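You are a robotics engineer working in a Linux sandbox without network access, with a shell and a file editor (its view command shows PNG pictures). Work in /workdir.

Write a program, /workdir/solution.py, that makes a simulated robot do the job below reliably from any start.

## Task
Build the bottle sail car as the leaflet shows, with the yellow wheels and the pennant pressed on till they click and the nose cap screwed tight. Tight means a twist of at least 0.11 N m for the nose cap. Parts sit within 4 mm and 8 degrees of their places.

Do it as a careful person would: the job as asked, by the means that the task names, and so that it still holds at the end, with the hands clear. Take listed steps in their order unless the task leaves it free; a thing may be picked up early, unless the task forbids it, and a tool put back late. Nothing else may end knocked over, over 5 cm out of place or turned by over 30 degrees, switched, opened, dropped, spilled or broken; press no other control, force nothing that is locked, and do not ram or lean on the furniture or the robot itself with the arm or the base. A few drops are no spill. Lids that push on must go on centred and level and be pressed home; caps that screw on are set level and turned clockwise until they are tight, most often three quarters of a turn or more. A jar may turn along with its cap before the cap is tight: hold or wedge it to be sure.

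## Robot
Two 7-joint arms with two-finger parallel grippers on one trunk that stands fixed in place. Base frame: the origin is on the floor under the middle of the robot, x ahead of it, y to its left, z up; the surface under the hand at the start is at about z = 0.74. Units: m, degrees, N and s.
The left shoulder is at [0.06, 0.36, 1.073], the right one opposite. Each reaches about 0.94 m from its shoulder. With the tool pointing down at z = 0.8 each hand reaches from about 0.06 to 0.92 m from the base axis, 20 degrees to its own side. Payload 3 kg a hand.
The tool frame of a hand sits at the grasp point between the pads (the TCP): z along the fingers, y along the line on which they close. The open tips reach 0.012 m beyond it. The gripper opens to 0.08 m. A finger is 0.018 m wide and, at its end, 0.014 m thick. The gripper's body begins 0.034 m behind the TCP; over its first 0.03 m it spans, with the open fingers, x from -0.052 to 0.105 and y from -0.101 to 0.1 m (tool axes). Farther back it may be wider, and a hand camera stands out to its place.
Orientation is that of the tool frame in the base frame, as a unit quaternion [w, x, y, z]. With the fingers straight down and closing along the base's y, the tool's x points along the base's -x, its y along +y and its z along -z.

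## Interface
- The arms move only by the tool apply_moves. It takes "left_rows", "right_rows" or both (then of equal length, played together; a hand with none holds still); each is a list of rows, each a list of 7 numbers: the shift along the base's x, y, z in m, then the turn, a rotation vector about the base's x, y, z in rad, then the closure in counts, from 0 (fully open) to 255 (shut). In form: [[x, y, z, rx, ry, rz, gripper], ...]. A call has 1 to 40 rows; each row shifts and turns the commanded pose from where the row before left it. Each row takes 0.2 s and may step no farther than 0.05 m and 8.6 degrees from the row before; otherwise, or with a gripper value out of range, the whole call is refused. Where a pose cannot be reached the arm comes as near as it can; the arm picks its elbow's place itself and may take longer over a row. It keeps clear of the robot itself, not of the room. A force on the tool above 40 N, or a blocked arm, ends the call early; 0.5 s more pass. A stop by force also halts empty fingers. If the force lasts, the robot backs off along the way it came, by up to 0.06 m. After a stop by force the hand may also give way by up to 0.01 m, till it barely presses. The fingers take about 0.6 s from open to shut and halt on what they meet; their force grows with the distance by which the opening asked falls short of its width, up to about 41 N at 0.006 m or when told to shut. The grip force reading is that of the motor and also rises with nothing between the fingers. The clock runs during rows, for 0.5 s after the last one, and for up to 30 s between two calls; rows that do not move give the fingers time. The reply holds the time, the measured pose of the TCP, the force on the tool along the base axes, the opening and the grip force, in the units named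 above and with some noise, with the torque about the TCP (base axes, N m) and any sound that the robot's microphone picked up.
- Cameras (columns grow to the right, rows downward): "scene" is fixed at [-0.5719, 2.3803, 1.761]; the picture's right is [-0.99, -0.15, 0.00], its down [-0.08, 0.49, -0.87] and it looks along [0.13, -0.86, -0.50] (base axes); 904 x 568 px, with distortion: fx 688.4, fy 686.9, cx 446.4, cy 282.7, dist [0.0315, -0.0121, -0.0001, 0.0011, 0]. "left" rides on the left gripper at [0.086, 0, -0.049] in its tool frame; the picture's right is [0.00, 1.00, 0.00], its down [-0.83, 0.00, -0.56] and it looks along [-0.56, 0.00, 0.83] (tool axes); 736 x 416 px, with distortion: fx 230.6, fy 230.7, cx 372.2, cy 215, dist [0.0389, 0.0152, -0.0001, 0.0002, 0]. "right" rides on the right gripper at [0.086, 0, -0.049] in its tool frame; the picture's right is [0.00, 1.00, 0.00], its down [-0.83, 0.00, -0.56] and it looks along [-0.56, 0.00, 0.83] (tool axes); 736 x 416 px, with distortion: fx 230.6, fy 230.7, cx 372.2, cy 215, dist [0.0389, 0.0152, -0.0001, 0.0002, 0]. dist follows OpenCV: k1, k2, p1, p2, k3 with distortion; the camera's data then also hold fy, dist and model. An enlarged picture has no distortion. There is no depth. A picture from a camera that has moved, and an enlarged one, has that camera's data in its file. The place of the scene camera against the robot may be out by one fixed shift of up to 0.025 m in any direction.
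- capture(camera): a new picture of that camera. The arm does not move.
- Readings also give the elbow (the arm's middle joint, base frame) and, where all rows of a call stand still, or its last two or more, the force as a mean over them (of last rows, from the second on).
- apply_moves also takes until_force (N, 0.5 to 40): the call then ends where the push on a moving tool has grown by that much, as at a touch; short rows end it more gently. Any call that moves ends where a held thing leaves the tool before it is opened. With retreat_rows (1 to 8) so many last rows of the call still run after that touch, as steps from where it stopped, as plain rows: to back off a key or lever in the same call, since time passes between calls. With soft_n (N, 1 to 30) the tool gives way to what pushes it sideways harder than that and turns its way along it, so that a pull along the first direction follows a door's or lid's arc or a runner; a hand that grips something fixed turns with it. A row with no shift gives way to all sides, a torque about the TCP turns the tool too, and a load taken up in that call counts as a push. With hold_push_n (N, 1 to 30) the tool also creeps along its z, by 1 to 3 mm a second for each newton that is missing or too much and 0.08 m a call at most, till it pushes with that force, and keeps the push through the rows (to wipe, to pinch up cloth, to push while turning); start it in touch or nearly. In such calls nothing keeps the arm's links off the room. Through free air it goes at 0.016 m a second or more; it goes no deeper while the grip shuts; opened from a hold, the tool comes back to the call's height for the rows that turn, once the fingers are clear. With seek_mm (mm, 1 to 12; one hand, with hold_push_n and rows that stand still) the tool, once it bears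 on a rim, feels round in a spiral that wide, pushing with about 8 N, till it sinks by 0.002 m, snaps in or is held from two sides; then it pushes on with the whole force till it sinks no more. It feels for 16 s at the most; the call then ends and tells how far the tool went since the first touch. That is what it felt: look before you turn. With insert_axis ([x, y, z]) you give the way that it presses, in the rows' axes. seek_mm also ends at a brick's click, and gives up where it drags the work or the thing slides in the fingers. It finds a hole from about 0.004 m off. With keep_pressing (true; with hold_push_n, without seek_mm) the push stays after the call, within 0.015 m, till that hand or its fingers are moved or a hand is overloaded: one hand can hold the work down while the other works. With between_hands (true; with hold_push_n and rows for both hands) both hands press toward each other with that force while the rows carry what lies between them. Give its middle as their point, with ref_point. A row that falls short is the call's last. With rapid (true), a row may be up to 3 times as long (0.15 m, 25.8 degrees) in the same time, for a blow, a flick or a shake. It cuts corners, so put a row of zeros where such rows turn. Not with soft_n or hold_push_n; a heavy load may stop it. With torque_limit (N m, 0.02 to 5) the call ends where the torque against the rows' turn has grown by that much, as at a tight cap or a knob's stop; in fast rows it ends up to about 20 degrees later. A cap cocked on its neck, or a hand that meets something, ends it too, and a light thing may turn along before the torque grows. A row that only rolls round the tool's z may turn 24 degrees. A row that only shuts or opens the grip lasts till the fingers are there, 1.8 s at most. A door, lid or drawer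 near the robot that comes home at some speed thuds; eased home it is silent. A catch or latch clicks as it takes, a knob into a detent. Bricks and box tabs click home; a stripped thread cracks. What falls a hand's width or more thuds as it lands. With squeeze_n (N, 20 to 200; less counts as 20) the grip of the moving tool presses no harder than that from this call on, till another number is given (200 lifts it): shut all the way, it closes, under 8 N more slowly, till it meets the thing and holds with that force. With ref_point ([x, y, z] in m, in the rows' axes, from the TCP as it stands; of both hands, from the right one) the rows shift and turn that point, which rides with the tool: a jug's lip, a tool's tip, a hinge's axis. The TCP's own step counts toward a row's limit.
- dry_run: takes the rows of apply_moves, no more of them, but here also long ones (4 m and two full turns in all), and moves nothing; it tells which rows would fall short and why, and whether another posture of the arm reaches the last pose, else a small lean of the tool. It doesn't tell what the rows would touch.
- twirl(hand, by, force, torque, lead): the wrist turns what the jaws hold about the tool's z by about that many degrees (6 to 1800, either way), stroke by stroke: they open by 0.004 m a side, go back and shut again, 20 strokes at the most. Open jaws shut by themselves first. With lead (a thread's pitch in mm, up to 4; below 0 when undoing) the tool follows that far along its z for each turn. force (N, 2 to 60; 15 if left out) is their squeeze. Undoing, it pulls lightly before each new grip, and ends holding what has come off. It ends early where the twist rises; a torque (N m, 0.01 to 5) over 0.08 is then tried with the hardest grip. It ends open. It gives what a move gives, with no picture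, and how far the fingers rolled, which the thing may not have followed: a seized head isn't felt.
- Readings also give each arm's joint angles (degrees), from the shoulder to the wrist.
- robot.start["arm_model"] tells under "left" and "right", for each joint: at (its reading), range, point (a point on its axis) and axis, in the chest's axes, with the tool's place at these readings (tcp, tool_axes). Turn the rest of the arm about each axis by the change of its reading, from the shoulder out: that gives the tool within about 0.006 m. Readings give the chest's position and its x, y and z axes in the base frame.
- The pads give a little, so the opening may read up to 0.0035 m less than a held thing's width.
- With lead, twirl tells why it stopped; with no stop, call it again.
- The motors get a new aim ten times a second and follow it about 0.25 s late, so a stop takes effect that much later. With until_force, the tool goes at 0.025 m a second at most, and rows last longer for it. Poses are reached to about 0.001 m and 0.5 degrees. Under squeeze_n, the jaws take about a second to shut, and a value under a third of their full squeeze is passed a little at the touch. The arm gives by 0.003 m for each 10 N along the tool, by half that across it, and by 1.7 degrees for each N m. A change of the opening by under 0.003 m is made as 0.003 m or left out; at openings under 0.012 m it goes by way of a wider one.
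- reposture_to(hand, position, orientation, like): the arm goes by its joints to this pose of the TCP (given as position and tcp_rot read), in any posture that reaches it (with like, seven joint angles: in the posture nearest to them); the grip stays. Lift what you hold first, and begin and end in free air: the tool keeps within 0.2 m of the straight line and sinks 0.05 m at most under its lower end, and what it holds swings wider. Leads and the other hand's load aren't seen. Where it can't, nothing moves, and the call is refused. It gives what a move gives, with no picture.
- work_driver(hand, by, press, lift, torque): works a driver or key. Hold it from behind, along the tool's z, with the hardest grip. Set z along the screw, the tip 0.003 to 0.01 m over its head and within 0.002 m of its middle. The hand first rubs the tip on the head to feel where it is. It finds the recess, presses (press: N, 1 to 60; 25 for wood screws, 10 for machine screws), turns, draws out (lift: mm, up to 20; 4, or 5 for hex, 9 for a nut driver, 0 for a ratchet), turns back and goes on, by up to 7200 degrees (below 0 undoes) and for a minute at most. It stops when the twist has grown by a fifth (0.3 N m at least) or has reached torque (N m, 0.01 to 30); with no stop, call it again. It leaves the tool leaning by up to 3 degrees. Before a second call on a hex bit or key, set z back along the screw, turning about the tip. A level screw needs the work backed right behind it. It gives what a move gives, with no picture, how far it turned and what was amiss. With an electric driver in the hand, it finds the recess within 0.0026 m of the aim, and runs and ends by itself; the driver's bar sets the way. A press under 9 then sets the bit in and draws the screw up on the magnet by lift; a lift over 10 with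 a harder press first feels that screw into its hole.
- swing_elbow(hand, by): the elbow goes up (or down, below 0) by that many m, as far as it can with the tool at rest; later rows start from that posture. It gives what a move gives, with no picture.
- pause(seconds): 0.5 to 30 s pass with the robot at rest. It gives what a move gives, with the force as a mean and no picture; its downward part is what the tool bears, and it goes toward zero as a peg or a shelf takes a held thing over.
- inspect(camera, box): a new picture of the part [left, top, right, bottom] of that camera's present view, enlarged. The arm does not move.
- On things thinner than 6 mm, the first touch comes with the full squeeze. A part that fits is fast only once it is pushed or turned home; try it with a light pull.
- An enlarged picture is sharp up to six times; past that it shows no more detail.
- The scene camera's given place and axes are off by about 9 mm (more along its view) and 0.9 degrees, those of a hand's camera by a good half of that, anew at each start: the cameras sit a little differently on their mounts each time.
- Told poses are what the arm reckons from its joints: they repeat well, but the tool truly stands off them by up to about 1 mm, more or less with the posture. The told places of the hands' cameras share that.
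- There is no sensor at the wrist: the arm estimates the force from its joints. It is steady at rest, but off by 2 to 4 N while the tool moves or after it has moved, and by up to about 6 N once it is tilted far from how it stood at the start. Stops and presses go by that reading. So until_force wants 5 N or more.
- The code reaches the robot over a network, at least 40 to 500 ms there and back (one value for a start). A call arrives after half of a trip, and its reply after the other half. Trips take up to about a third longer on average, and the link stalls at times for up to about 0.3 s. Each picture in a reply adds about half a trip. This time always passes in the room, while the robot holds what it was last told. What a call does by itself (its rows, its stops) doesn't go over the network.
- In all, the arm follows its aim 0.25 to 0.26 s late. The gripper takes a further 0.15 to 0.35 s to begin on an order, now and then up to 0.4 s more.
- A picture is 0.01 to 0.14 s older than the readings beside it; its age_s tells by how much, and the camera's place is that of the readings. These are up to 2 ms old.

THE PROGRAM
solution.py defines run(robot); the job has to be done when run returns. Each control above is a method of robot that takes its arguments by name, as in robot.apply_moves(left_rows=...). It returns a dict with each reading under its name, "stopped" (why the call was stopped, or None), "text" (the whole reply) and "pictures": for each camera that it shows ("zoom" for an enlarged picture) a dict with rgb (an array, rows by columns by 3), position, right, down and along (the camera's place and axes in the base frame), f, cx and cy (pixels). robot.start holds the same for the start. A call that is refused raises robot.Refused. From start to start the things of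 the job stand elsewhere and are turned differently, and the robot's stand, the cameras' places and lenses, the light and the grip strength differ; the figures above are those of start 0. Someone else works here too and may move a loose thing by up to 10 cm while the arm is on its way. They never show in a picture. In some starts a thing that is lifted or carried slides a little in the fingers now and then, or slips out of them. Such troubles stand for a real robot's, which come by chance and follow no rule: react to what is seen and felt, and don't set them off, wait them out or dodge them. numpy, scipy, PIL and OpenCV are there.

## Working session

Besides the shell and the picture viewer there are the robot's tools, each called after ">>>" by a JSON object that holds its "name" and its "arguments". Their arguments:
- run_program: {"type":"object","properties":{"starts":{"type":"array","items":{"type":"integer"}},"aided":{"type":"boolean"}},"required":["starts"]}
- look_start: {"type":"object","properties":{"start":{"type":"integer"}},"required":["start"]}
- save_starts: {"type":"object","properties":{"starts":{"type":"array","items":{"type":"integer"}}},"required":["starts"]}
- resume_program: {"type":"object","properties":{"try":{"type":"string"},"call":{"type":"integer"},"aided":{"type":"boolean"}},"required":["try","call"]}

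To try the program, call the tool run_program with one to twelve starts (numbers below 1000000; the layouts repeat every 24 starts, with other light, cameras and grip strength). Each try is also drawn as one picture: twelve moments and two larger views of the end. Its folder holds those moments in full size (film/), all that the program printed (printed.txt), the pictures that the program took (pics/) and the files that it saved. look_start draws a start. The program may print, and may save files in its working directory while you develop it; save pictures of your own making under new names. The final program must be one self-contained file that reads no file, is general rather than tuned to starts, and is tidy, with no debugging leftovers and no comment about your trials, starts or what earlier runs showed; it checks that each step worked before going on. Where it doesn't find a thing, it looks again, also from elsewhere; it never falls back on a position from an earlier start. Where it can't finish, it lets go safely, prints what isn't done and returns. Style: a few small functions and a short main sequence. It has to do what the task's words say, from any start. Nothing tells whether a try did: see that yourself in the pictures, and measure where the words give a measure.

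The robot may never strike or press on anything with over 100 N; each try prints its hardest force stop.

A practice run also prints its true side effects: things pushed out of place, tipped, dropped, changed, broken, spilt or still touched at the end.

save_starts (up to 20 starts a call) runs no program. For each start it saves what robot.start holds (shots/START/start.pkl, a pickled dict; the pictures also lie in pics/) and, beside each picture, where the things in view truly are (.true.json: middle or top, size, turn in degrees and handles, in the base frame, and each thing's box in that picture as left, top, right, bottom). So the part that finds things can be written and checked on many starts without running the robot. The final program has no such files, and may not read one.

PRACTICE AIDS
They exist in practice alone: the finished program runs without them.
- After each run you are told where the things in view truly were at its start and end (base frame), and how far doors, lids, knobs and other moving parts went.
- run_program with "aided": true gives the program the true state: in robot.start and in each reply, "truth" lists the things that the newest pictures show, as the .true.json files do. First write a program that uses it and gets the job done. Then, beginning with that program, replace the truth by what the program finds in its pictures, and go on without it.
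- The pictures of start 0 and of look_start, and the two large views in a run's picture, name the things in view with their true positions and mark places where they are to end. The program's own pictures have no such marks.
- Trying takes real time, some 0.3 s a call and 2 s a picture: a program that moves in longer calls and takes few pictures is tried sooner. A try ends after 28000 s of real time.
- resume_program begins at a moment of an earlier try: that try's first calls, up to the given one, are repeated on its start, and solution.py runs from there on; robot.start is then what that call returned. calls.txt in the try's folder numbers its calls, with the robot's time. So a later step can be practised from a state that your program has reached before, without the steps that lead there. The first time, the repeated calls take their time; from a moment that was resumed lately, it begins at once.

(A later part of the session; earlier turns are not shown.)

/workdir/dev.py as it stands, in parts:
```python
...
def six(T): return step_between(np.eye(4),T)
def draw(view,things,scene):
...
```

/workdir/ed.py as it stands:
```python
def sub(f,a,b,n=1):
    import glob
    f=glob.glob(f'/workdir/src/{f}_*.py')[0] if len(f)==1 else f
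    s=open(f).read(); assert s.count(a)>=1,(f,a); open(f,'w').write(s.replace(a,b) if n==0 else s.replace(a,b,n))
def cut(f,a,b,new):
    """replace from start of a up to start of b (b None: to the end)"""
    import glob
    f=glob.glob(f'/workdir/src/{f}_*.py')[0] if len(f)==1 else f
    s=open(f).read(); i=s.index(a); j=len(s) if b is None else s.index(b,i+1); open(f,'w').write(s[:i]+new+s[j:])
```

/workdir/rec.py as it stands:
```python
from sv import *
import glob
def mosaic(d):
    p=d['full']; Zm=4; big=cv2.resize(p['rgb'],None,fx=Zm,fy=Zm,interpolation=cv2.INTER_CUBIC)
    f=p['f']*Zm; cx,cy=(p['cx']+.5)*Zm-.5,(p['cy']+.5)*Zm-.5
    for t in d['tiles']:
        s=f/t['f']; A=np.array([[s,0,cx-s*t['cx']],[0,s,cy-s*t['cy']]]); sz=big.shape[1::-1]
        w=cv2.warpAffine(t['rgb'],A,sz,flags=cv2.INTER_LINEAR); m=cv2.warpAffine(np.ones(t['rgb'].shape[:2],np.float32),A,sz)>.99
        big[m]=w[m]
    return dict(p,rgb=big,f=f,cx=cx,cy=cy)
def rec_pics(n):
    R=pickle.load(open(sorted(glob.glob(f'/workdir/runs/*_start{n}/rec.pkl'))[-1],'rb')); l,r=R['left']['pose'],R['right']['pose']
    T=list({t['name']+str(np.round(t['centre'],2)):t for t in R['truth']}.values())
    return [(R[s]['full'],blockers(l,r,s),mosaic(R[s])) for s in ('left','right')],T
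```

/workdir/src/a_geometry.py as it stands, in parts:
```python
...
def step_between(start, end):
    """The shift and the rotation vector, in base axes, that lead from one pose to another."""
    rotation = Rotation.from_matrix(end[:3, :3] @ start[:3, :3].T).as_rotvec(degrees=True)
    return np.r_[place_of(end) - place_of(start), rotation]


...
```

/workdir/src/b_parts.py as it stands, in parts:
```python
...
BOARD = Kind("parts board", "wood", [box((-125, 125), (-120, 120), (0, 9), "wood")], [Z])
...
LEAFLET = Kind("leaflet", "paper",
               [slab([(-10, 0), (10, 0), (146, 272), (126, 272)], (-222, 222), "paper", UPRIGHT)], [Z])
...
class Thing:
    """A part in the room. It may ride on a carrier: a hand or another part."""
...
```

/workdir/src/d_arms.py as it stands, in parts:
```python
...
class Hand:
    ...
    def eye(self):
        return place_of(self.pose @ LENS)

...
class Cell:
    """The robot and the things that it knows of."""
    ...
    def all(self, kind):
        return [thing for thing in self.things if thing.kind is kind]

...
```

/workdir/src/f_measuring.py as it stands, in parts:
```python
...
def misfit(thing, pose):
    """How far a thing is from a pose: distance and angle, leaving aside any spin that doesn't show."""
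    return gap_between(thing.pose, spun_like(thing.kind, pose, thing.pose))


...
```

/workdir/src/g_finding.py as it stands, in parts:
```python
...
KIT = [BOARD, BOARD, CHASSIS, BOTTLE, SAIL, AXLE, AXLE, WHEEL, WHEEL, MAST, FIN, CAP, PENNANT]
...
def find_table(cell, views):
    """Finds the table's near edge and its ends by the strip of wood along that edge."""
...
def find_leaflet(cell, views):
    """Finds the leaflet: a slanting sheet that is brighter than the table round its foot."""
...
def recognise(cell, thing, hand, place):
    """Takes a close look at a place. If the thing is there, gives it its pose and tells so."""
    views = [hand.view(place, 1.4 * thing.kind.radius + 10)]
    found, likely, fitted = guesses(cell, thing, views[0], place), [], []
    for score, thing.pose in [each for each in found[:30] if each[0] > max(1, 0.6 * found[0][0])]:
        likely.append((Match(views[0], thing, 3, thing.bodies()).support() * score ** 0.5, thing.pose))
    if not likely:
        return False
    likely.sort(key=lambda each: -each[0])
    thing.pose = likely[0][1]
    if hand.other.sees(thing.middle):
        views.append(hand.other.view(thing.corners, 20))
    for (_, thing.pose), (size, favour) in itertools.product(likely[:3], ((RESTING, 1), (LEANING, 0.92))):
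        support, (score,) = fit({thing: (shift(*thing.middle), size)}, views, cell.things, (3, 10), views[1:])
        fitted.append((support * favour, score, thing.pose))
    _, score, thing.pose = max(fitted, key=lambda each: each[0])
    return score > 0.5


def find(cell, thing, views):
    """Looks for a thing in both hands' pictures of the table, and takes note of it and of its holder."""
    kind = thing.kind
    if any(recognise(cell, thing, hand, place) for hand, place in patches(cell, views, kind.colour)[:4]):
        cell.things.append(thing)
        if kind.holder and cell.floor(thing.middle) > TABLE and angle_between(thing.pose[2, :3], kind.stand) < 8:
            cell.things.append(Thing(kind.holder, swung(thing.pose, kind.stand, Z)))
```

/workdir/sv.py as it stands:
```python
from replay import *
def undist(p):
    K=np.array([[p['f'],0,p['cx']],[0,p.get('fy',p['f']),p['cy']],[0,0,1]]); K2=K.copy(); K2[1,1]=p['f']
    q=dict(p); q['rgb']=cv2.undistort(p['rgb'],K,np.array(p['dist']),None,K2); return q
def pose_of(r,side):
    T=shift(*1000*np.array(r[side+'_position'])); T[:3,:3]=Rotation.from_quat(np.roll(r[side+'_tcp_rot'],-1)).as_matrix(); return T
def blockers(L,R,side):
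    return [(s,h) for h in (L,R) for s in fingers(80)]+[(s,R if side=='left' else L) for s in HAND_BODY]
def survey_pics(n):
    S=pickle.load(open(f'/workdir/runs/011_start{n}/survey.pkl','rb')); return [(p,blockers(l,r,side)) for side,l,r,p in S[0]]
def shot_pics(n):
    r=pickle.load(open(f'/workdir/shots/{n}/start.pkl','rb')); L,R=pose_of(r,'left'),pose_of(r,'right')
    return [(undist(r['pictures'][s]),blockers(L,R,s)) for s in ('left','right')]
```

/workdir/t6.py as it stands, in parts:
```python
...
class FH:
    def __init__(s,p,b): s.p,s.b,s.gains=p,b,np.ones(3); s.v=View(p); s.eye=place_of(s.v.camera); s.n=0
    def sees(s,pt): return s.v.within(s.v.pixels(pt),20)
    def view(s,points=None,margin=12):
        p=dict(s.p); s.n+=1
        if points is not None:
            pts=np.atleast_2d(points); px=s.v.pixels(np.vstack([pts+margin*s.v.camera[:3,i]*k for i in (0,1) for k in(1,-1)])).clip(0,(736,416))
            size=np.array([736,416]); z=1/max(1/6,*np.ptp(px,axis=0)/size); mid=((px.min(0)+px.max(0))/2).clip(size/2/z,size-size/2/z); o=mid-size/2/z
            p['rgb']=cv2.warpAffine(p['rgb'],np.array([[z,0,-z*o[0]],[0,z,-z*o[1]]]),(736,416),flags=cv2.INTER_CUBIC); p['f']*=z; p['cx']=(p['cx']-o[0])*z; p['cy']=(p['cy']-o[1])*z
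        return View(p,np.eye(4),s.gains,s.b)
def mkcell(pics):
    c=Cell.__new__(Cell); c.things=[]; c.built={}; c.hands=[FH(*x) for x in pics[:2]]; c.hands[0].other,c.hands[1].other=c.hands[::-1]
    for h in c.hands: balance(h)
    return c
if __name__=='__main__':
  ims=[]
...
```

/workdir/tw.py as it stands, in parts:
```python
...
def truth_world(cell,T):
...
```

View /tmp/m.png

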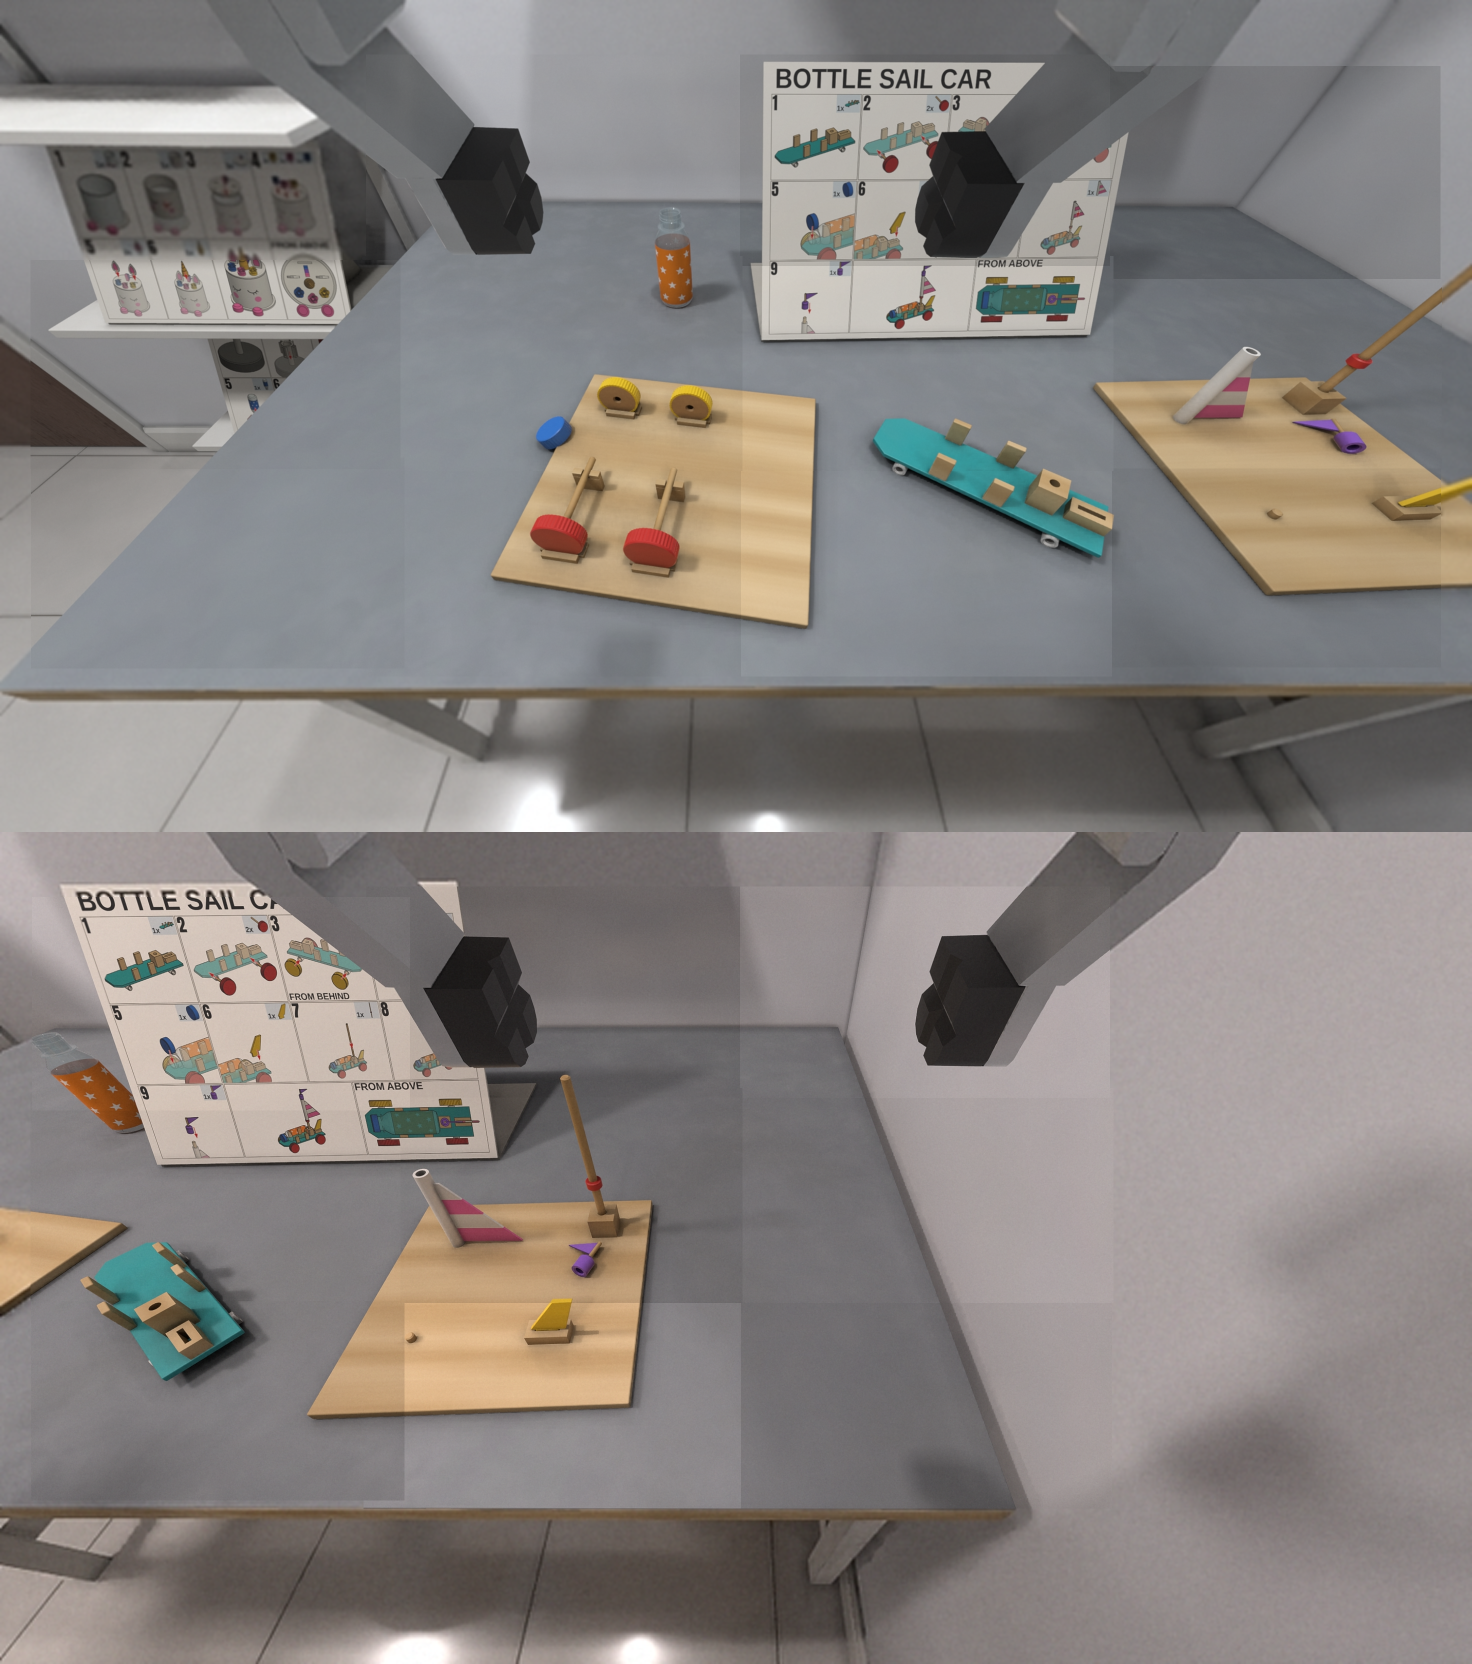

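>>> {"name": "run_program", "arguments": {"starts": [25,26,27,28,29,30,31,32,33], "aided": true}}

```text
start 25: the program ran to its end; ended at 10 s after 24 calls; force stops 0; side effects: none; picture: runs/018_start25/film.png
truly, at the start (base frame, m): car chassis middle [0.685, 0.002, 0.762], turned -112.0 degrees; wheel axle middle [0.688, 0.356, 0.77], turned -98.0 degrees; wheel axle middle [0.677, 0.282, 0.77], turned -98.0 degrees; body bottle middle [0.547, 0.1, 0.802], turned -83.0 degrees; sail mast middle [0.752, -0.371, 0.837], turned -87.0 degrees; striped sail middle [0.733, -0.253, 0.794], turned -87.0 degrees; tail fin middle [0.623, -0.356, 0.774], turned -87.0 degrees; cap wheel middle [0.81, 0.34, 0.77], turned -98.0 degrees; cap wheel middle [0.799, 0.266, 0.77], turned -98.0 degrees; nose cap middle [0.555, 0.021, 0.746], turned 124.0 degrees; mast pennant middle [0.543, -0.118, 0.745], turned 3.0 degrees; sail car first parts board middle [0.73, 0.274, 0.756], turned -98.0 degrees; sail car second parts board middle [0.675, -0.295, 0.757], turned -87.0 degrees
truly, at the end (base frame, m): car chassis middle [0.685, 0.002, 0.762], turned -112.0 degrees; wheel axle middle [0.688, 0.356, 0.77], turned -98.0 degrees; wheel axle middle [0.677, 0.282, 0.77], turned -98.0 degrees; body bottle middle [0.547, 0.1, 0.802], turned -83.0 degrees; sail mast middle [0.752, -0.371, 0.837], turned -87.0 degrees; striped sail middle [0.733, -0.253, 0.794], turned -87.0 degrees; tail fin middle [0.623, -0.356, 0.774], turned -87.0 degrees; cap wheel middle [0.81, 0.34, 0.77], turned -98.0 degrees; cap wheel middle [0.799, 0.266, 0.77], turned -98.0 degrees; nose cap middle [0.555, 0.021, 0.746], turned 124.0 degrees; mast pennant middle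 [0.543, -0.118, 0.745], turned 3.0 degrees; sail car second parts board middle [0.675, -0.295, 0.757], turned -87.0 degrees

start 26: the program ran to its end; ended at 22 s after 24 calls; force stops 0; side effects: none; picture: runs/018_start26/film.png
truly, at the start (base frame, m): car chassis middle [0.679, 0.098, 0.762], turned -82.0 degrees; wheel axle middle [0.654, 0.456, 0.77], turned -103.0 degrees; wheel axle middle [0.636, 0.383, 0.77], turned -103.0 degrees; body bottle middle [0.587, 0.315, 0.811], turned 161.0 degrees; sail mast middle [0.721, -0.373, 0.837], turned -108.0 degrees; striped sail middle [0.746, -0.256, 0.794], turned -108.0 degrees; tail fin middle [0.606, -0.312, 0.774], turned -108.0 degrees; cap wheel middle [0.774, 0.429, 0.77], turned -103.0 degrees; cap wheel middle [0.756, 0.356, 0.77], turned -103.0 degrees; nose cap middle [0.572, 0.081, 0.746], turned 82.0 degrees; mast pennant middle [0.571, -0.05, 0.745], turned -133.0 degrees; sail car second parts board middle [0.677, -0.274, 0.757], turned -108.0 degrees; sail car first parts board middle [0.688, 0.37, 0.756], turned -103.0 degrees
truly, at the end (base frame, m): car chassis middle [0.679, 0.098, 0.762], turned -82.0 degrees; wheel axle middle [0.654, 0.456, 0.77], turned -103.0 degrees; wheel axle middle [0.636, 0.383, 0.77], turned -103.0 degrees; body bottle middle [0.587, 0.315, 0.811], turned 161.0 degrees; sail mast middle [0.721, -0.373, 0.837], turned -108.0 degrees; striped sail middle [0.746, -0.256, 0.794], turned -108.0 degrees; tail fin middle [0.606, -0.312, 0.774], turned -108.0 degrees; cap wheel middle [0.774, 0.429, 0.77], turned -103.0 degrees; cap wheel middle [0.756, 0.356, 0.77], turned -103.0 degrees; nose cap middle [0.572, 0.081, 0.746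], turned 82.0 degrees; mast pennant middle [0.571, -0.05, 0.745], turned -133.0 degrees; sail car first parts board middle [0.688, 0.37, 0.756], turned -103.0 degrees; sail car second parts board middle [0.677, -0.274, 0.757], turned -108.0 degrees

start 27: the program ran to its end; ended at 19 s after 24 calls; force stops 0; side effects: none; picture: runs/018_start27/film.png
truly, at the start (base frame, m): car chassis middle [0.753, 0.017, 0.762], turned -70.0 degrees; wheel axle middle [0.78, 0.355, 0.77], turned -95.0 degrees; wheel axle middle [0.773, 0.28, 0.77], turned -95.0 degrees; body bottle middle [0.646, 0.278, 0.802], turned 60.0 degrees; sail mast middle [0.835, -0.332, 0.837], turned -86.0 degrees; striped sail middle [0.813, -0.215, 0.794], turned -86.0 degrees; tail fin middle [0.706, -0.32, 0.774], turned -86.0 degrees; cap wheel middle [0.903, 0.346, 0.77], turned -95.0 degrees; cap wheel middle [0.896, 0.271, 0.77], turned -95.0 degrees; nose cap middle [0.744, 0.169, 0.755], turned -158.0 degrees; mast pennant middle [0.644, -0.126, 0.748], turned -163.0 degrees; sail car second parts board middle [0.756, -0.258, 0.757], turned -86.0 degrees; sail car first parts board middle [0.826, 0.276, 0.756], turned -95.0 degrees
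truly, at the end (base frame, m): car chassis middle [0.753, 0.017, 0.762], turned -70.0 degrees; wheel axle middle [0.78, 0.355, 0.77], turned -95.0 degrees; wheel axle middle [0.773, 0.28, 0.77], turned -95.0 degrees; body bottle middle [0.646, 0.278, 0.802], turned 60.0 degrees; sail mast middle [0.835, -0.332, 0.837], turned -86.0 degrees; striped sail middle [0.813, -0.215, 0.794], turned -86.0 degrees; tail fin middle [0.706, -0.32, 0.774], turned -86.0 degrees; cap wheel middle [0.903, 0.346, 0.77], turned -95.0 degrees; cap wheel middle [0.896, 0.271, 0.77], turned -95.0 degrees; nose cap middle [0.744, 0.169, 0.755], turned -158.0 degrees; mast pennant middle [0.644, -0.126, 0.748], turned -163.0 degrees

start 28: the program ran to its end; ended at 20 s after 24 calls; force stops 0; side effects: none; picture: runs/018_start28/film.png
truly, at the start (base frame, m): car chassis middle [0.743, -0.05, 0.762], turned -87.0 degrees; wheel axle middle [0.666, 0.354, 0.77], turned -92.0 degrees; wheel axle middle [0.663, 0.279, 0.77], turned -92.0 degrees; body bottle middle [0.869, 0.1, 0.802], turned -154.0 degrees; sail mast middle [0.837, -0.418, 0.836], turned -86.0 degrees; striped sail middle [0.814, -0.301, 0.794], turned -86.0 degrees; tail fin middle [0.706, -0.405, 0.774], turned -86.0 degrees; cap wheel middle [0.789, 0.351, 0.77], turned -92.0 degrees; cap wheel middle [0.786, 0.276, 0.77], turned -92.0 degrees; nose cap middle [0.815, 0.205, 0.755], turned -21.0 degrees; mast pennant middle [0.791, -0.21, 0.75], turned -20.0 degrees; sail car first parts board middle [0.716, 0.277, 0.756], turned -92.0 degrees; sail car second parts board middle [0.756, -0.344, 0.757], turned -86.0 degrees
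truly, at the end (base frame, m): car chassis middle [0.743, -0.05, 0.762], turned -87.0 degrees; wheel axle middle [0.666, 0.354, 0.77], turned -92.0 degrees; wheel axle middle [0.663, 0.279, 0.77], turned -92.0 degrees; body bottle middle [0.869, 0.1, 0.802], turned -154.0 degrees; sail mast middle [0.837, -0.418, 0.836], turned -86.0 degrees; striped sail middle [0.814, -0.301, 0.794], turned -86.0 degrees; tail fin middle [0.706, -0.405, 0.774], turned -86.0 degrees; cap wheel middle [0.789, 0.351, 0.77], turned -92.0 degrees; cap wheel middle [0.786, 0.276, 0.77], turned -92.0 degrees; nose cap middle [0.815, 0.205, 0.755], turned -21.0 degrees; mast pennant middle [0.791, -0.21, 0.75], turned -20.0 degrees; sail car first parts board middle [0.716, 0.277, 0.756], turned -92.0 degrees

start 29: the program ran to its end; ended at 12 s after 24 calls; force stops 0; side effects: none; picture: runs/018_start29/film.png
truly, at the start (base frame, m): car chassis middle [0.724, 0.04, 0.762], turned -76.0 degrees; wheel axle middle [0.706, 0.388, 0.77], turned -91.0 degrees; wheel axle middle [0.705, 0.313, 0.77], turned -91.0 degrees; body bottle middle [0.593, 0.221, 0.802], turned -72.0 degrees; sail mast middle [0.81, -0.301, 0.837], turned -92.0 degrees; striped sail middle [0.8, -0.182, 0.794], turned -92.0 degrees; tail fin middle [0.682, -0.276, 0.774], turned -92.0 degrees; cap wheel middle [0.829, 0.389, 0.77], turned -91.0 degrees; cap wheel middle [0.828, 0.314, 0.77], turned -91.0 degrees; nose cap middle [0.902, 0.514, 0.746], turned -29.0 degrees; mast pennant middle [0.637, -0.123, 0.754], turned -23.0 degrees; sail car second parts board middle [0.739, -0.219, 0.757], turned -92.0 degrees; sail car first parts board middle [0.758, 0.313, 0.756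], turned -91.0 degrees
truly, at the end (base frame, m): car chassis middle [0.724, 0.04, 0.762], turned -76.0 degrees; wheel axle middle [0.706, 0.388, 0.77], turned -91.0 degrees; wheel axle middle [0.705, 0.313, 0.77], turned -91.0 degrees; body bottle middle [0.593, 0.221, 0.802], turned -72.0 degrees; sail mast middle [0.81, -0.301, 0.837], turned -92.0 degrees; striped sail middle [0.8, -0.182, 0.794], turned -92.0 degrees; tail fin middle [0.682, -0.276, 0.774], turned -92.0 degrees; cap wheel middle [0.829, 0.389, 0.77], turned -91.0 degrees; cap wheel middle [0.828, 0.314, 0.77], turned -91.0 degrees; nose cap middle [0.902, 0.514, 0.746], turned -29.0 degrees; mast pennant middle [0.637, -0.123, 0.754], turned -23.0 degrees

start 30: the program ran to its end; ended at 17 s after 24 calls; force stops 0; side effects: none; picture: runs/018_start30/film.png
truly, at the start (base frame, m): car chassis middle [0.662, 0.045, 0.762], turned -94.0 degrees; wheel axle middle [0.612, 0.388, 0.77], turned -87.0 degrees; wheel axle middle [0.616, 0.314, 0.77], turned -87.0 degrees; body bottle middle [0.824, 0.066, 0.802], turned -118.0 degrees; sail mast middle [0.792, -0.349, 0.836], turned -91.0 degrees; striped sail middle [0.778, -0.23, 0.794], turned -91.0 degrees; tail fin middle [0.662, -0.326, 0.774], turned -91.0 degrees; cap wheel middle [0.735, 0.396, 0.77], turned -87.0 degrees; cap wheel middle [0.738, 0.322, 0.77], turned -87.0 degrees; nose cap middle [0.68, 0.519, 0.746], turned -85.0 degrees; mast pennant middle [0.719, -0.209, 0.754], turned -122.0 degrees; sail car first parts board middle [0.669, 0.316, 0.756], turned -87.0 degrees; sail car second parts board middle [0.718, -0.269, 0.757], turned -91.0 degrees
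truly, at the end (base frame, m): car chassis middle [0.662, 0.045, 0.762], turned -94.0 degrees; wheel axle middle [0.612, 0.388, 0.77], turned -87.0 degrees; wheel axle middle [0.616, 0.314, 0.77], turned -87.0 degrees; body bottle middle [0.824, 0.066, 0.802], turned -118.0 degrees; sail mast middle [0.792, -0.349, 0.836], turned -91.0 degrees; striped sail middle [0.778, -0.23, 0.794], turned -91.0 degrees; tail fin middle [0.662, -0.326, 0.774], turned -91.0 degrees; cap wheel middle [0.735, 0.396, 0.77], turned -87.0 degrees; cap wheel middle [0.738, 0.322, 0.77], turned -87.0 degrees; nose cap middle [0.68, 0.519, 0.746], turned -85.0 degrees; mast pennant middle [0.719, -0.209, 0.754], turned -122.0 degrees; sail car first parts board middle [0.669, 0.316, 0.756], turned -87.0 degrees; sail car second parts board middle [0.718, -0.269, 0.757], turned -91.0 degrees

start 31: the program ran to its end; ended at 16 s after 24 calls; force stops 0; side effects: none; picture: runs/018_start31/film.png
truly, at the start (base frame, m): car chassis middle [0.765, 0.064, 0.762], turned -65.0 degrees; wheel axle middle [0.694, 0.404, 0.77], turned -94.0 degrees; wheel axle middle [0.688, 0.33, 0.77], turned -94.0 degrees; body bottle middle [0.799, 0.611, 0.802], turned -125.0 degrees; sail mast middle [0.771, -0.314, 0.837], turned -96.0 degrees; striped sail middle [0.769, -0.195, 0.794], turned -96.0 degrees; tail fin middle [0.645, -0.28, 0.774], turned -96.0 degrees; cap wheel middle [0.817, 0.396, 0.77], turned -94.0 degrees; cap wheel middle [0.811, 0.322, 0.77], turned -94.0 degrees; nose cap middle [0.873, 0.02, 0.746], turned -91.0 degrees; mast pennant middle [0.886, -0.306, 0.745], turned 87.0 degrees; sail car second parts board middle [0.705, -0.228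, 0.757], turned -96.0 degrees; sail car first parts board middle [0.741, 0.326, 0.756], turned -94.0 degrees
truly, at the end (base frame, m): car chassis middle [0.765, 0.064, 0.762], turned -65.0 degrees; wheel axle middle [0.694, 0.404, 0.77], turned -94.0 degrees; wheel axle middle [0.688, 0.33, 0.77], turned -94.0 degrees; body bottle middle [0.799, 0.611, 0.802], turned -125.0 degrees; sail mast middle [0.771, -0.314, 0.837], turned -96.0 degrees; striped sail middle [0.769, -0.195, 0.794], turned -96.0 degrees; tail fin middle [0.645, -0.28, 0.774], turned -96.0 degrees; cap wheel middle [0.817, 0.396, 0.77], turned -94.0 degrees; cap wheel middle [0.811, 0.322, 0.77], turned -94.0 degrees; nose cap middle [0.873, 0.02, 0.746], turned -91.0 degrees; mast pennant middle [0.886, -0.306, 0.745], turned 87.0 degrees

start 32: the program ran to its end; ended at 13 s after 24 calls; force stops 0; side effects: none; picture: runs/018_start32/film.png
truly, at the start (base frame, m): car chassis middle [0.719, 0.123, 0.762], turned -82.0 degrees; wheel axle middle [0.643, 0.497, 0.77], turned -99.0 degrees; wheel axle middle [0.632, 0.423, 0.77], turned -99.0 degrees; body bottle middle [0.613, 0.206, 0.802], turned -69.0 degrees; sail mast middle [0.745, -0.26, 0.836], turned -80.0 degrees; striped sail middle [0.711, -0.145, 0.794], turned -80.0 degrees; tail fin middle [0.613, -0.26, 0.774], turned -80.0 degrees; cap wheel middle [0.765, 0.479, 0.77], turned -99.0 degrees; cap wheel middle [0.753, 0.405, 0.77], turned -99.0 degrees; nose cap middle [0.615, 0.0, 0.746], turned 6.0 degrees; mast pennant middle [0.554, -0.151, 0.754], turned 175.0 degrees; sail car first parts board middle [0.684, 0.415, 0.756], turned -99.0 degrees; sail car second parts board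 middle [0.658, -0.194, 0.757], turned -80.0 degrees
truly, at the end (base frame, m): car chassis middle [0.719, 0.123, 0.762], turned -82.0 degrees; wheel axle middle [0.643, 0.497, 0.77], turned -99.0 degrees; wheel axle middle [0.632, 0.423, 0.77], turned -99.0 degrees; body bottle middle [0.613, 0.206, 0.802], turned -69.0 degrees; sail mast middle [0.745, -0.26, 0.836], turned -80.0 degrees; striped sail middle [0.711, -0.145, 0.794], turned -80.0 degrees; tail fin middle [0.613, -0.26, 0.774], turned -80.0 degrees; cap wheel middle [0.765, 0.479, 0.77], turned -99.0 degrees; cap wheel middle [0.753, 0.405, 0.77], turned -99.0 degrees; nose cap middle [0.615, 0.0, 0.746], turned 6.0 degrees; mast pennant middle [0.554, -0.151, 0.754], turned 175.0 degrees; sail car first parts board middle [0.684, 0.415, 0.756], turned -99.0 degrees; sail car second parts board middle [0.658, -0.194, 0.757], turned -80.0 degrees

start 33: the program ran to its end; ended at 11 s after 24 calls; force stops 0; side effects: none; picture: runs/018_start33/film.png
truly, at the start (base frame, m): car chassis middle [0.67, -0.028, 0.762], turned -85.0 degrees; wheel axle middle [0.655, 0.421, 0.77], turned -106.0 degrees; wheel axle middle [0.635, 0.349, 0.77], turned -106.0 degrees; body bottle middle [0.61, 0.133, 0.802], turned 27.0 degrees; sail mast middle [0.744, -0.409, 0.837], turned -102.0 degrees; striped sail middle [0.755, -0.291, 0.794], turned -102.0 degrees; tail fin middle [0.622, -0.361, 0.774], turned -102.0 degrees; cap wheel middle [0.774, 0.389, 0.77], turned -106.0 degrees; cap wheel middle [0.753, 0.317, 0.77], turned -106.0 degrees; nose cap middle [0.861, 0.099, 0.746], turned 89.0 degrees; mast pennant middle [0.573, 0.02, 0.745], turned -148.0 degrees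; sail car first parts board middle [0.686, 0.334, 0.756], turned -106.0 degrees; sail car second parts board middle [0.688, -0.316, 0.757], turned -102.0 degrees
truly, at the end (base frame, m): car chassis middle [0.67, -0.028, 0.762], turned -85.0 degrees; wheel axle middle [0.655, 0.421, 0.77], turned -106.0 degrees; wheel axle middle [0.635, 0.349, 0.77], turned -106.0 degrees; body bottle middle [0.61, 0.133, 0.802], turned 27.0 degrees; sail mast middle [0.744, -0.409, 0.837], turned -102.0 degrees; striped sail middle [0.755, -0.291, 0.794], turned -102.0 degrees; tail fin middle [0.622, -0.361, 0.774], turned -102.0 degrees; cap wheel middle [0.774, 0.389, 0.77], turned -106.0 degrees; cap wheel middle [0.753, 0.317, 0.77], turned -106.0 degrees; nose cap middle [0.861, 0.099, 0.746], turned 89.0 degrees; mast pennant middle [0.573, 0.02, 0.745], turned -148.0 degrees; sail car first parts board middle [0.686, 0.334, 0.756], turned -106.0 degrees; sail car second parts board middle [0.688, -0.316, 0.757], turned -102.0 degrees
```

```bash
cd /workdir && python - <<'E'
from ed import *
sub('rec.py','''        big[m]=w[m]''','''        big[m]=np.clip(w[m]*(big[m].mean()/w[m].mean()),0,255)''')
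sub('t6.py','from sv import *','from rec import *')
sub('t6.py','def __init__(s,p,b): s.p,','def __init__(s,p,b,m=None): s.m=m or p; s.play=(6,.7); s.p,')
cut('t6.py',"            p['rgb']=cv2.warpAffine","        return View","""            m=s.m; k=m['f']/p['f']; p['f']*=z; p['cx']=(p['cx']-o[0])*z; p['cy']=(p['cy']-o[1])*z; q=z/k
            src=cv2.GaussianBlur(m['rgb'],(0,0),.35/q) if q<.8 else m['rgb']
            p['rgb']=cv2.warpAffine(src,np.array([[q,0,p['cx']-q*m['cx']],[0,q,p['cy']-q*m['cy']]]),(736,416),flags=cv2.INTER_CUBIC)
""")
cut('t6.py',"if __name__",None,'''def check(c,w):
        s=''
        for t in w.things:
            if t.kind.colour and t.kind is not LEAFLET:
                m=sorted(c.all(t.kind),key=lambda u:np.linalg.norm(u.middle-t.middle))
                d,a=(np.linalg.norm(m[0].middle-t.middle),misfit(m[0],t.pose)[1]) if m else (999,999)
                if t.kind is BOARD: a=abs((a+45)%90-45)
                if d>16 or a>8: s+=f' {t.kind.name}({d:.0f},{a:.0f})'
        return s
def load(n):
    P,T=rec_pics(n); c=mkcell(P); V=[h.view() for h in c.hands]; w=Cell.__new__(Cell); truth_world(w,T)
    find_table(c,V); find_leaflet(c,V); return c,V,w
def one(n):
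    t0=time.time(); c,V,w=load(n); ims=[]; _f=globals()['_fit']; R=[]
    s=f"{n} table {six(c.table)[[0,1,5]]} {c.table_half} leaflet {[step_between(t.pose,l.pose)[[0,1,5]] for l in c.things for t in w.all(LEAFLET)] or [six(l.pose)[[0,1,5]] for l in c.things]}"
    for k in KIT: find(c,Thing(k,np.eye(4)),V)
    s+=check(c,w)+' %.0fs %d'%(time.time()-t0,sum(h.n for h in c.hands))
    print(s,flush=True); return [draw(v,[t for t in c.things if t.kind.colour],[]) for v in V]
if __name__=='__main__':
  import multiprocessing
  cv2.setNumThreads(1)
  with multiprocessing.Pool(2) as p: out(sum(p.map(one,list(map(int,sys.argv[1:])),1),[]))
''')
sub('g','cell.things, (3, 10), views[1:])','cell.things, (3, 10), views[1:], hand.play)')
E
cat > t7.py <<'E'
from t6 import *
n=int(sys.argv[1]); c,V,w=load(n); ims=[]
_ff=fit
def vfit(d,views,scene,*a,**k):
    r=_ff(d,views,scene,*a,**k); t=list(d)[0]
    tr=min(w.all(t.kind),key=lambda u:np.linalg.norm(u.middle-t.middle))
    if t.kind.name.split()[-1] in sys.argv[2:]:
        print(t.kind.name,'%.2f %.2f'%(r[0],r[1][0]),np.linalg.norm(tr.middle-t.middle).round(),misfit(t,tr.pose)[1].round(),t.middle)
        ims.append(np.hstack([cv2.resize(draw(v,[t],scene),None,fx=.5,fy=.5,interpolation=cv2.INTER_AREA) for v in (views+views)[:2]]))
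    return r
find.__globals__['fit']=vfit
for k in KIT:
    if k is BOARD or k.name.split()[-1] in sys.argv[2:]: t0=time.time(); find(c,Thing(k,np.eye(4)),V); print(k.name,len(c.all(k)),'%.1fs'%(time.time()-t0))
if ims: out(ims[::3][:12])
E
export OMP_NUM_THREADS=1 OPENBLAS_NUM_THREADS=1; time python t6.py 24 25 26 27 28 29 30 31 32 33
```

```text
multiprocessing.pool.RemoteTraceback: 
"""
Traceback (most recent call last):
  File "/workdir/t6.py", line 34, in one
    t0=time.time(); c,V,w=load(n); ims=[]; _f=globals()['_fit']; R=[]
                                              ~~~~~~~~~^^^^^^^^
KeyError: '_fit'
"""

The above exception was the direct cause of the following exception:

Traceback (most recent call last):
  File "/workdir/t6.py", line 42, in <module>
    with multiprocessing.Pool(2) as p: out(sum(p.map(one,list(map(int,sys.argv[1:])),1),[]))
                                               ~~~~~^^^^^^^^^^^^^^^^^^^^^^^^^^^^^^^^^^^
KeyError: '_fit'

real	0m32.055s
user	0m52.652s
sys	0m5.197s
```

```bash
cd /workdir && sed -i "s/; _f=globals()\['_fit'\]; R=\[\]//" t6.py; export OMP_NUM_THREADS=1 OPENBLAS_NUM_THREADS=1; time python t6.py 24 25 26 27 28 29 30 31 32 33
```

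```text
25 table [488. -15.   0.] 735.0 leaflet [array([954.,  24.,   6.])] mast(1102,88) fin(999,999) cap(3,180) pennant(19,11) 32s 32
24 table [438. 145.   0.] 735.0 leaflet [array([21.9,  4.4,  1. ])] mast(999,999) cap(11,104) pennant(5,15) 36s 33
26 table [489.6  49.3   0.5] 735.0 leaflet [array([914.,  32.,  -6.])] mast(999,999) yellow wheel(81,2) pennant(9,11) 37s 38
27 table [580. -10.   0.] 730.0 leaflet [array([1034.,   24.,  -12.])] mast(999,999) pennant(6,27) 43s 43
28 table [541.6 -49.7  -0.5] 725.0 leaflet [array([954.,  -8.,  -9.])] mast(1130,93) pennant(12,15) 32s 31
29 table [540.  45.   0.] 725.0 leaflet [array([946.,  72.,   3.])] mast(1087,88) pennant(13,11) 41s 42
30 table [495.6  44.3   0.5] 730.0 leaflet [array([938.,  32.,   3.])] mast(999,999) cap(14,90) pennant(15,11) 31s 32
31 table [534.4  45.3  -0.5] 730.0 leaflet [array([970.,  64.,   3.])] mast(1106,88) yellow wheel(999,999) yellow wheel(999,999) pennant(10,12) 41s 40
32 table [494.7  75.7  -0.5] 720.0 leaflet [array([906., 128.,  -9.])] axle(22,1) axle(23,0) mast(999,999) fin(999,999) yellow wheel(79,2) yellow wheel(23,2) pennant(16,10) parts board(25,0) 31s 32
33 table [480.   -4.2  -0.5] 730.0 leaflet [array([930.,  16.,  -6.])] mast(1141,88) pennant(7,12) 31s 31
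real	3m13.705s
user	5m40.349s
sys	0m4.820s
```

```bash
cd /workdir && export OMP_NUM_THREADS=1 OPENBLAS_NUM_THREADS=1; python t7.py 24 axle mast cap fin wheel
```

```text
parts board 1 0.5s
parts board 2 0.9s
axle 0.44 0.81 5.0 0.0 [560.5 435.  769.1]
axle 0.47 0.87 6.0 1.0 [561.7 435.5 766.3]
axle 0.44 0.81 5.0 0.0 [560.5 435.  769.1]
axle 0.47 0.87 6.0 1.0 [561.8 435.5 766.2]
axle 0.22 0.32 10.0 16.0 [557.5 430.8 762. ]
axle 0.47 0.93 7.0 1.0 [562.2 435.7 765.4]
axle 1 1.2s
axle 0.45 0.84 5.0 0.0 [571.8 509.  769.4]
axle 0.45 0.84 6.0 0.0 [572.9 509.7 767.4]
axle 0.45 0.84 5.0 0.0 [571.9 509.  769.3]
axle 0.46 0.84 6.0 1.0 [572.9 509.8 767.3]
axle 0.21 0.32 10.0 15.0 [568.5 505.8 762.3]
axle 0.46 0.86 6.0 1.0 [573.2 510.  766.8]
axle 2 1.2s
yellow wheel 0.22 0.18 661.0 50.0 [ 578.1 -238.2  769.9]
yellow wheel 0.22 0.18 661.0 50.0 [ 578.3 -238.1  769.9]
yellow wheel 0.22 0.18 661.0 50.0 [ 578.1 -238.2  769.9]
yellow wheel 0.22 0.18 661.0 50.0 [ 578.3 -238.1  769.9]
yellow wheel 0.20 0.19 659.0 66.0 [ 576.9 -236.   770. ]
yellow wheel 0.23 0.34 653.0 77.0 [ 575.6 -229.7  771.2]
yellow wheel 0.34 0.13 651.0 8.0 [ 563.4 -225.1  769.6]
yellow wheel 0.33 0.11 649.0 13.0 [ 561.2 -223.1  769.3]
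yellow wheel 0.34 0.13 651.0 8.0 [ 563.4 -225.1  769.6]
yellow wheel 0.33 0.11 649.0 13.0 [ 561.2 -223.1  769.3]
yellow wheel 0.32 0.10 649.0 14.0 [ 560.4 -222.5  770.1]
yellow wheel 0.31 0.10 648.0 16.0 [ 559.7 -221.3  771.3]
yellow wheel 0.50 0.76 6.0 1.0 [693.2 492.  768.7]
yellow wheel 0.51 0.73 6.0 1.0 [695.7 492.8 766.1]
yellow wheel 0.50 0.76 6.0 1.0 [693.2 492.  768.7]
yellow wheel 0.51 0.73 6.0 1.0 [695.7 492.8 766.1]
yellow wheel 0.50 0.76 6.0 1.0 [693.2 492.  768.7]
yellow wheel 0.51 0.73 6.0 0.0 [695.9 492.9 766. ]
yellow wheel 1 4.6s
yellow wheel 0.22 0.18 661.0 50.0 [ 578.1 -238.2  769.9]
yellow wheel 0.22 0.18 661.0 50.0 [ 578.3 -238.1  769.9]
yellow wheel 0.22 0.18 661.0 50.0 [ 578.1 -238.2  769.9]
yellow wheel 0.22 0.18 661.0 50.0 [ 578.3 -238.1  769.9]
yellow wheel 0.20 0.19 659.0 66.0 [ 576.9 -236.   770. ]
yellow wheel 0.23 0.34 653.0 77.0 [ 575.6 -229.7  771.2]
yellow wheel 0.34 0.13 651.0 8.0 [ 563.4 -225.1  769.6]
yellow wheel 0.33 0.11 649.0 13.0 [ 561.2 -223.1  769.3]
yellow wheel 0.34 0.13 651.0 8.0 [ 563.4 -225.1  769.6]
yellow wheel 0.33 0.11 649.0 13.0 [ 561.2 -223.1  769.3]
yellow wheel 0.32 0.10 649.0 14.0 [ 560.4 -222.5  770.1]
yellow wheel 0.31 0.10 648.0 16.0 [ 559.7 -221.3  771.3]
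yellow wheel 0.46 0.71 5.0 1.0 [681.9 418.1 768.2]
yellow wheel 0.49 0.75 7.0 1.0 [685.7 418.6 764.6]
yellow wheel 0.46 0.71 5.0 1.0 [681.9 418.1 768.2]
yellow wheel 0.49 0.75 7.0 1.0 [685.7 418.6 764.6]
yellow wheel 0.46 0.71 5.0 1.0 [681.9 418.1 768.2]
yellow wheel 0.49 0.69 7.0 1.0 [685.5 418.5 764.8]
yellow wheel 2 4.9s
mast 0.39 0.19 169.0 93.0 [ 781.2 -370.4  749.3]
mast 0.43 0.22 164.0 83.0 [ 778.1 -369.   754.6]
mast 0.41 0.19 172.0 88.0 [ 780.7 -373.7  748.1]
mast 0.42 0.16 173.0 85.0 [ 781.6 -375.2  748.4]
mast 0.20 0.19 169.0 93.0 [ 786.5 -366.7  748.9]
mast 0.42 0.17 165.0 84.0 [ 780.  -368.4  754.1]
mast 0.44 0.14 139.0 93.0 [ 808.1 -213.4  749.4]
mast 0.42 0.08 133.0 90.0 [ 804.8 -214.4  755.1]
mast 0.45 0.16 142.0 88.0 [ 811.6 -212.1  748.7]
mast 0.43 0.08 137.0 85.0 [ 809.3 -212.9  753.7]
mast 0.44 0.11 139.0 93.0 [ 807.8 -213.5  749.5]
mast 0.44 0.08 129.0 90.0 [ 801.6 -215.6  756.2]
mast 0 4.3s
fin 0.55 0.69 2.0 2.0 [ 576.9 -231.5  775.1]
fin 0.59 0.70 9.0 2.0 [ 572.5 -234.4  781.5]
fin 0.56 0.71 2.0 1.0 [ 576.9 -231.5  775.1]
fin 0.61 0.69 6.0 2.0 [ 574.4 -233.7  779.6]
fin 0.55 0.71 2.0 1.0 [ 576.7 -231.7  775.4]
fin 0.60 0.72 9.0 1.0 [ 572.  -234.7  782.2]
fin 1 1.2s
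cap 0.22 0.37 5.0 180.0 [661.8 554.6 746.6]
cap 0.48 0.95 8.0 157.0 [660.3 554.9 749.1]
cap 0.32 0.59 16.0 90.0 [652.9 549.7 756.1]
cap 0.47 1.00 10.0 76.0 [658.  553.7 752.1]
cap 0.24 0.35 25.0 90.0 [648.6 547.6 765.1]
cap 0.54 1.00 11.0 104.0 [656.7 552.7 752.8]
cap 1 1.0s
```

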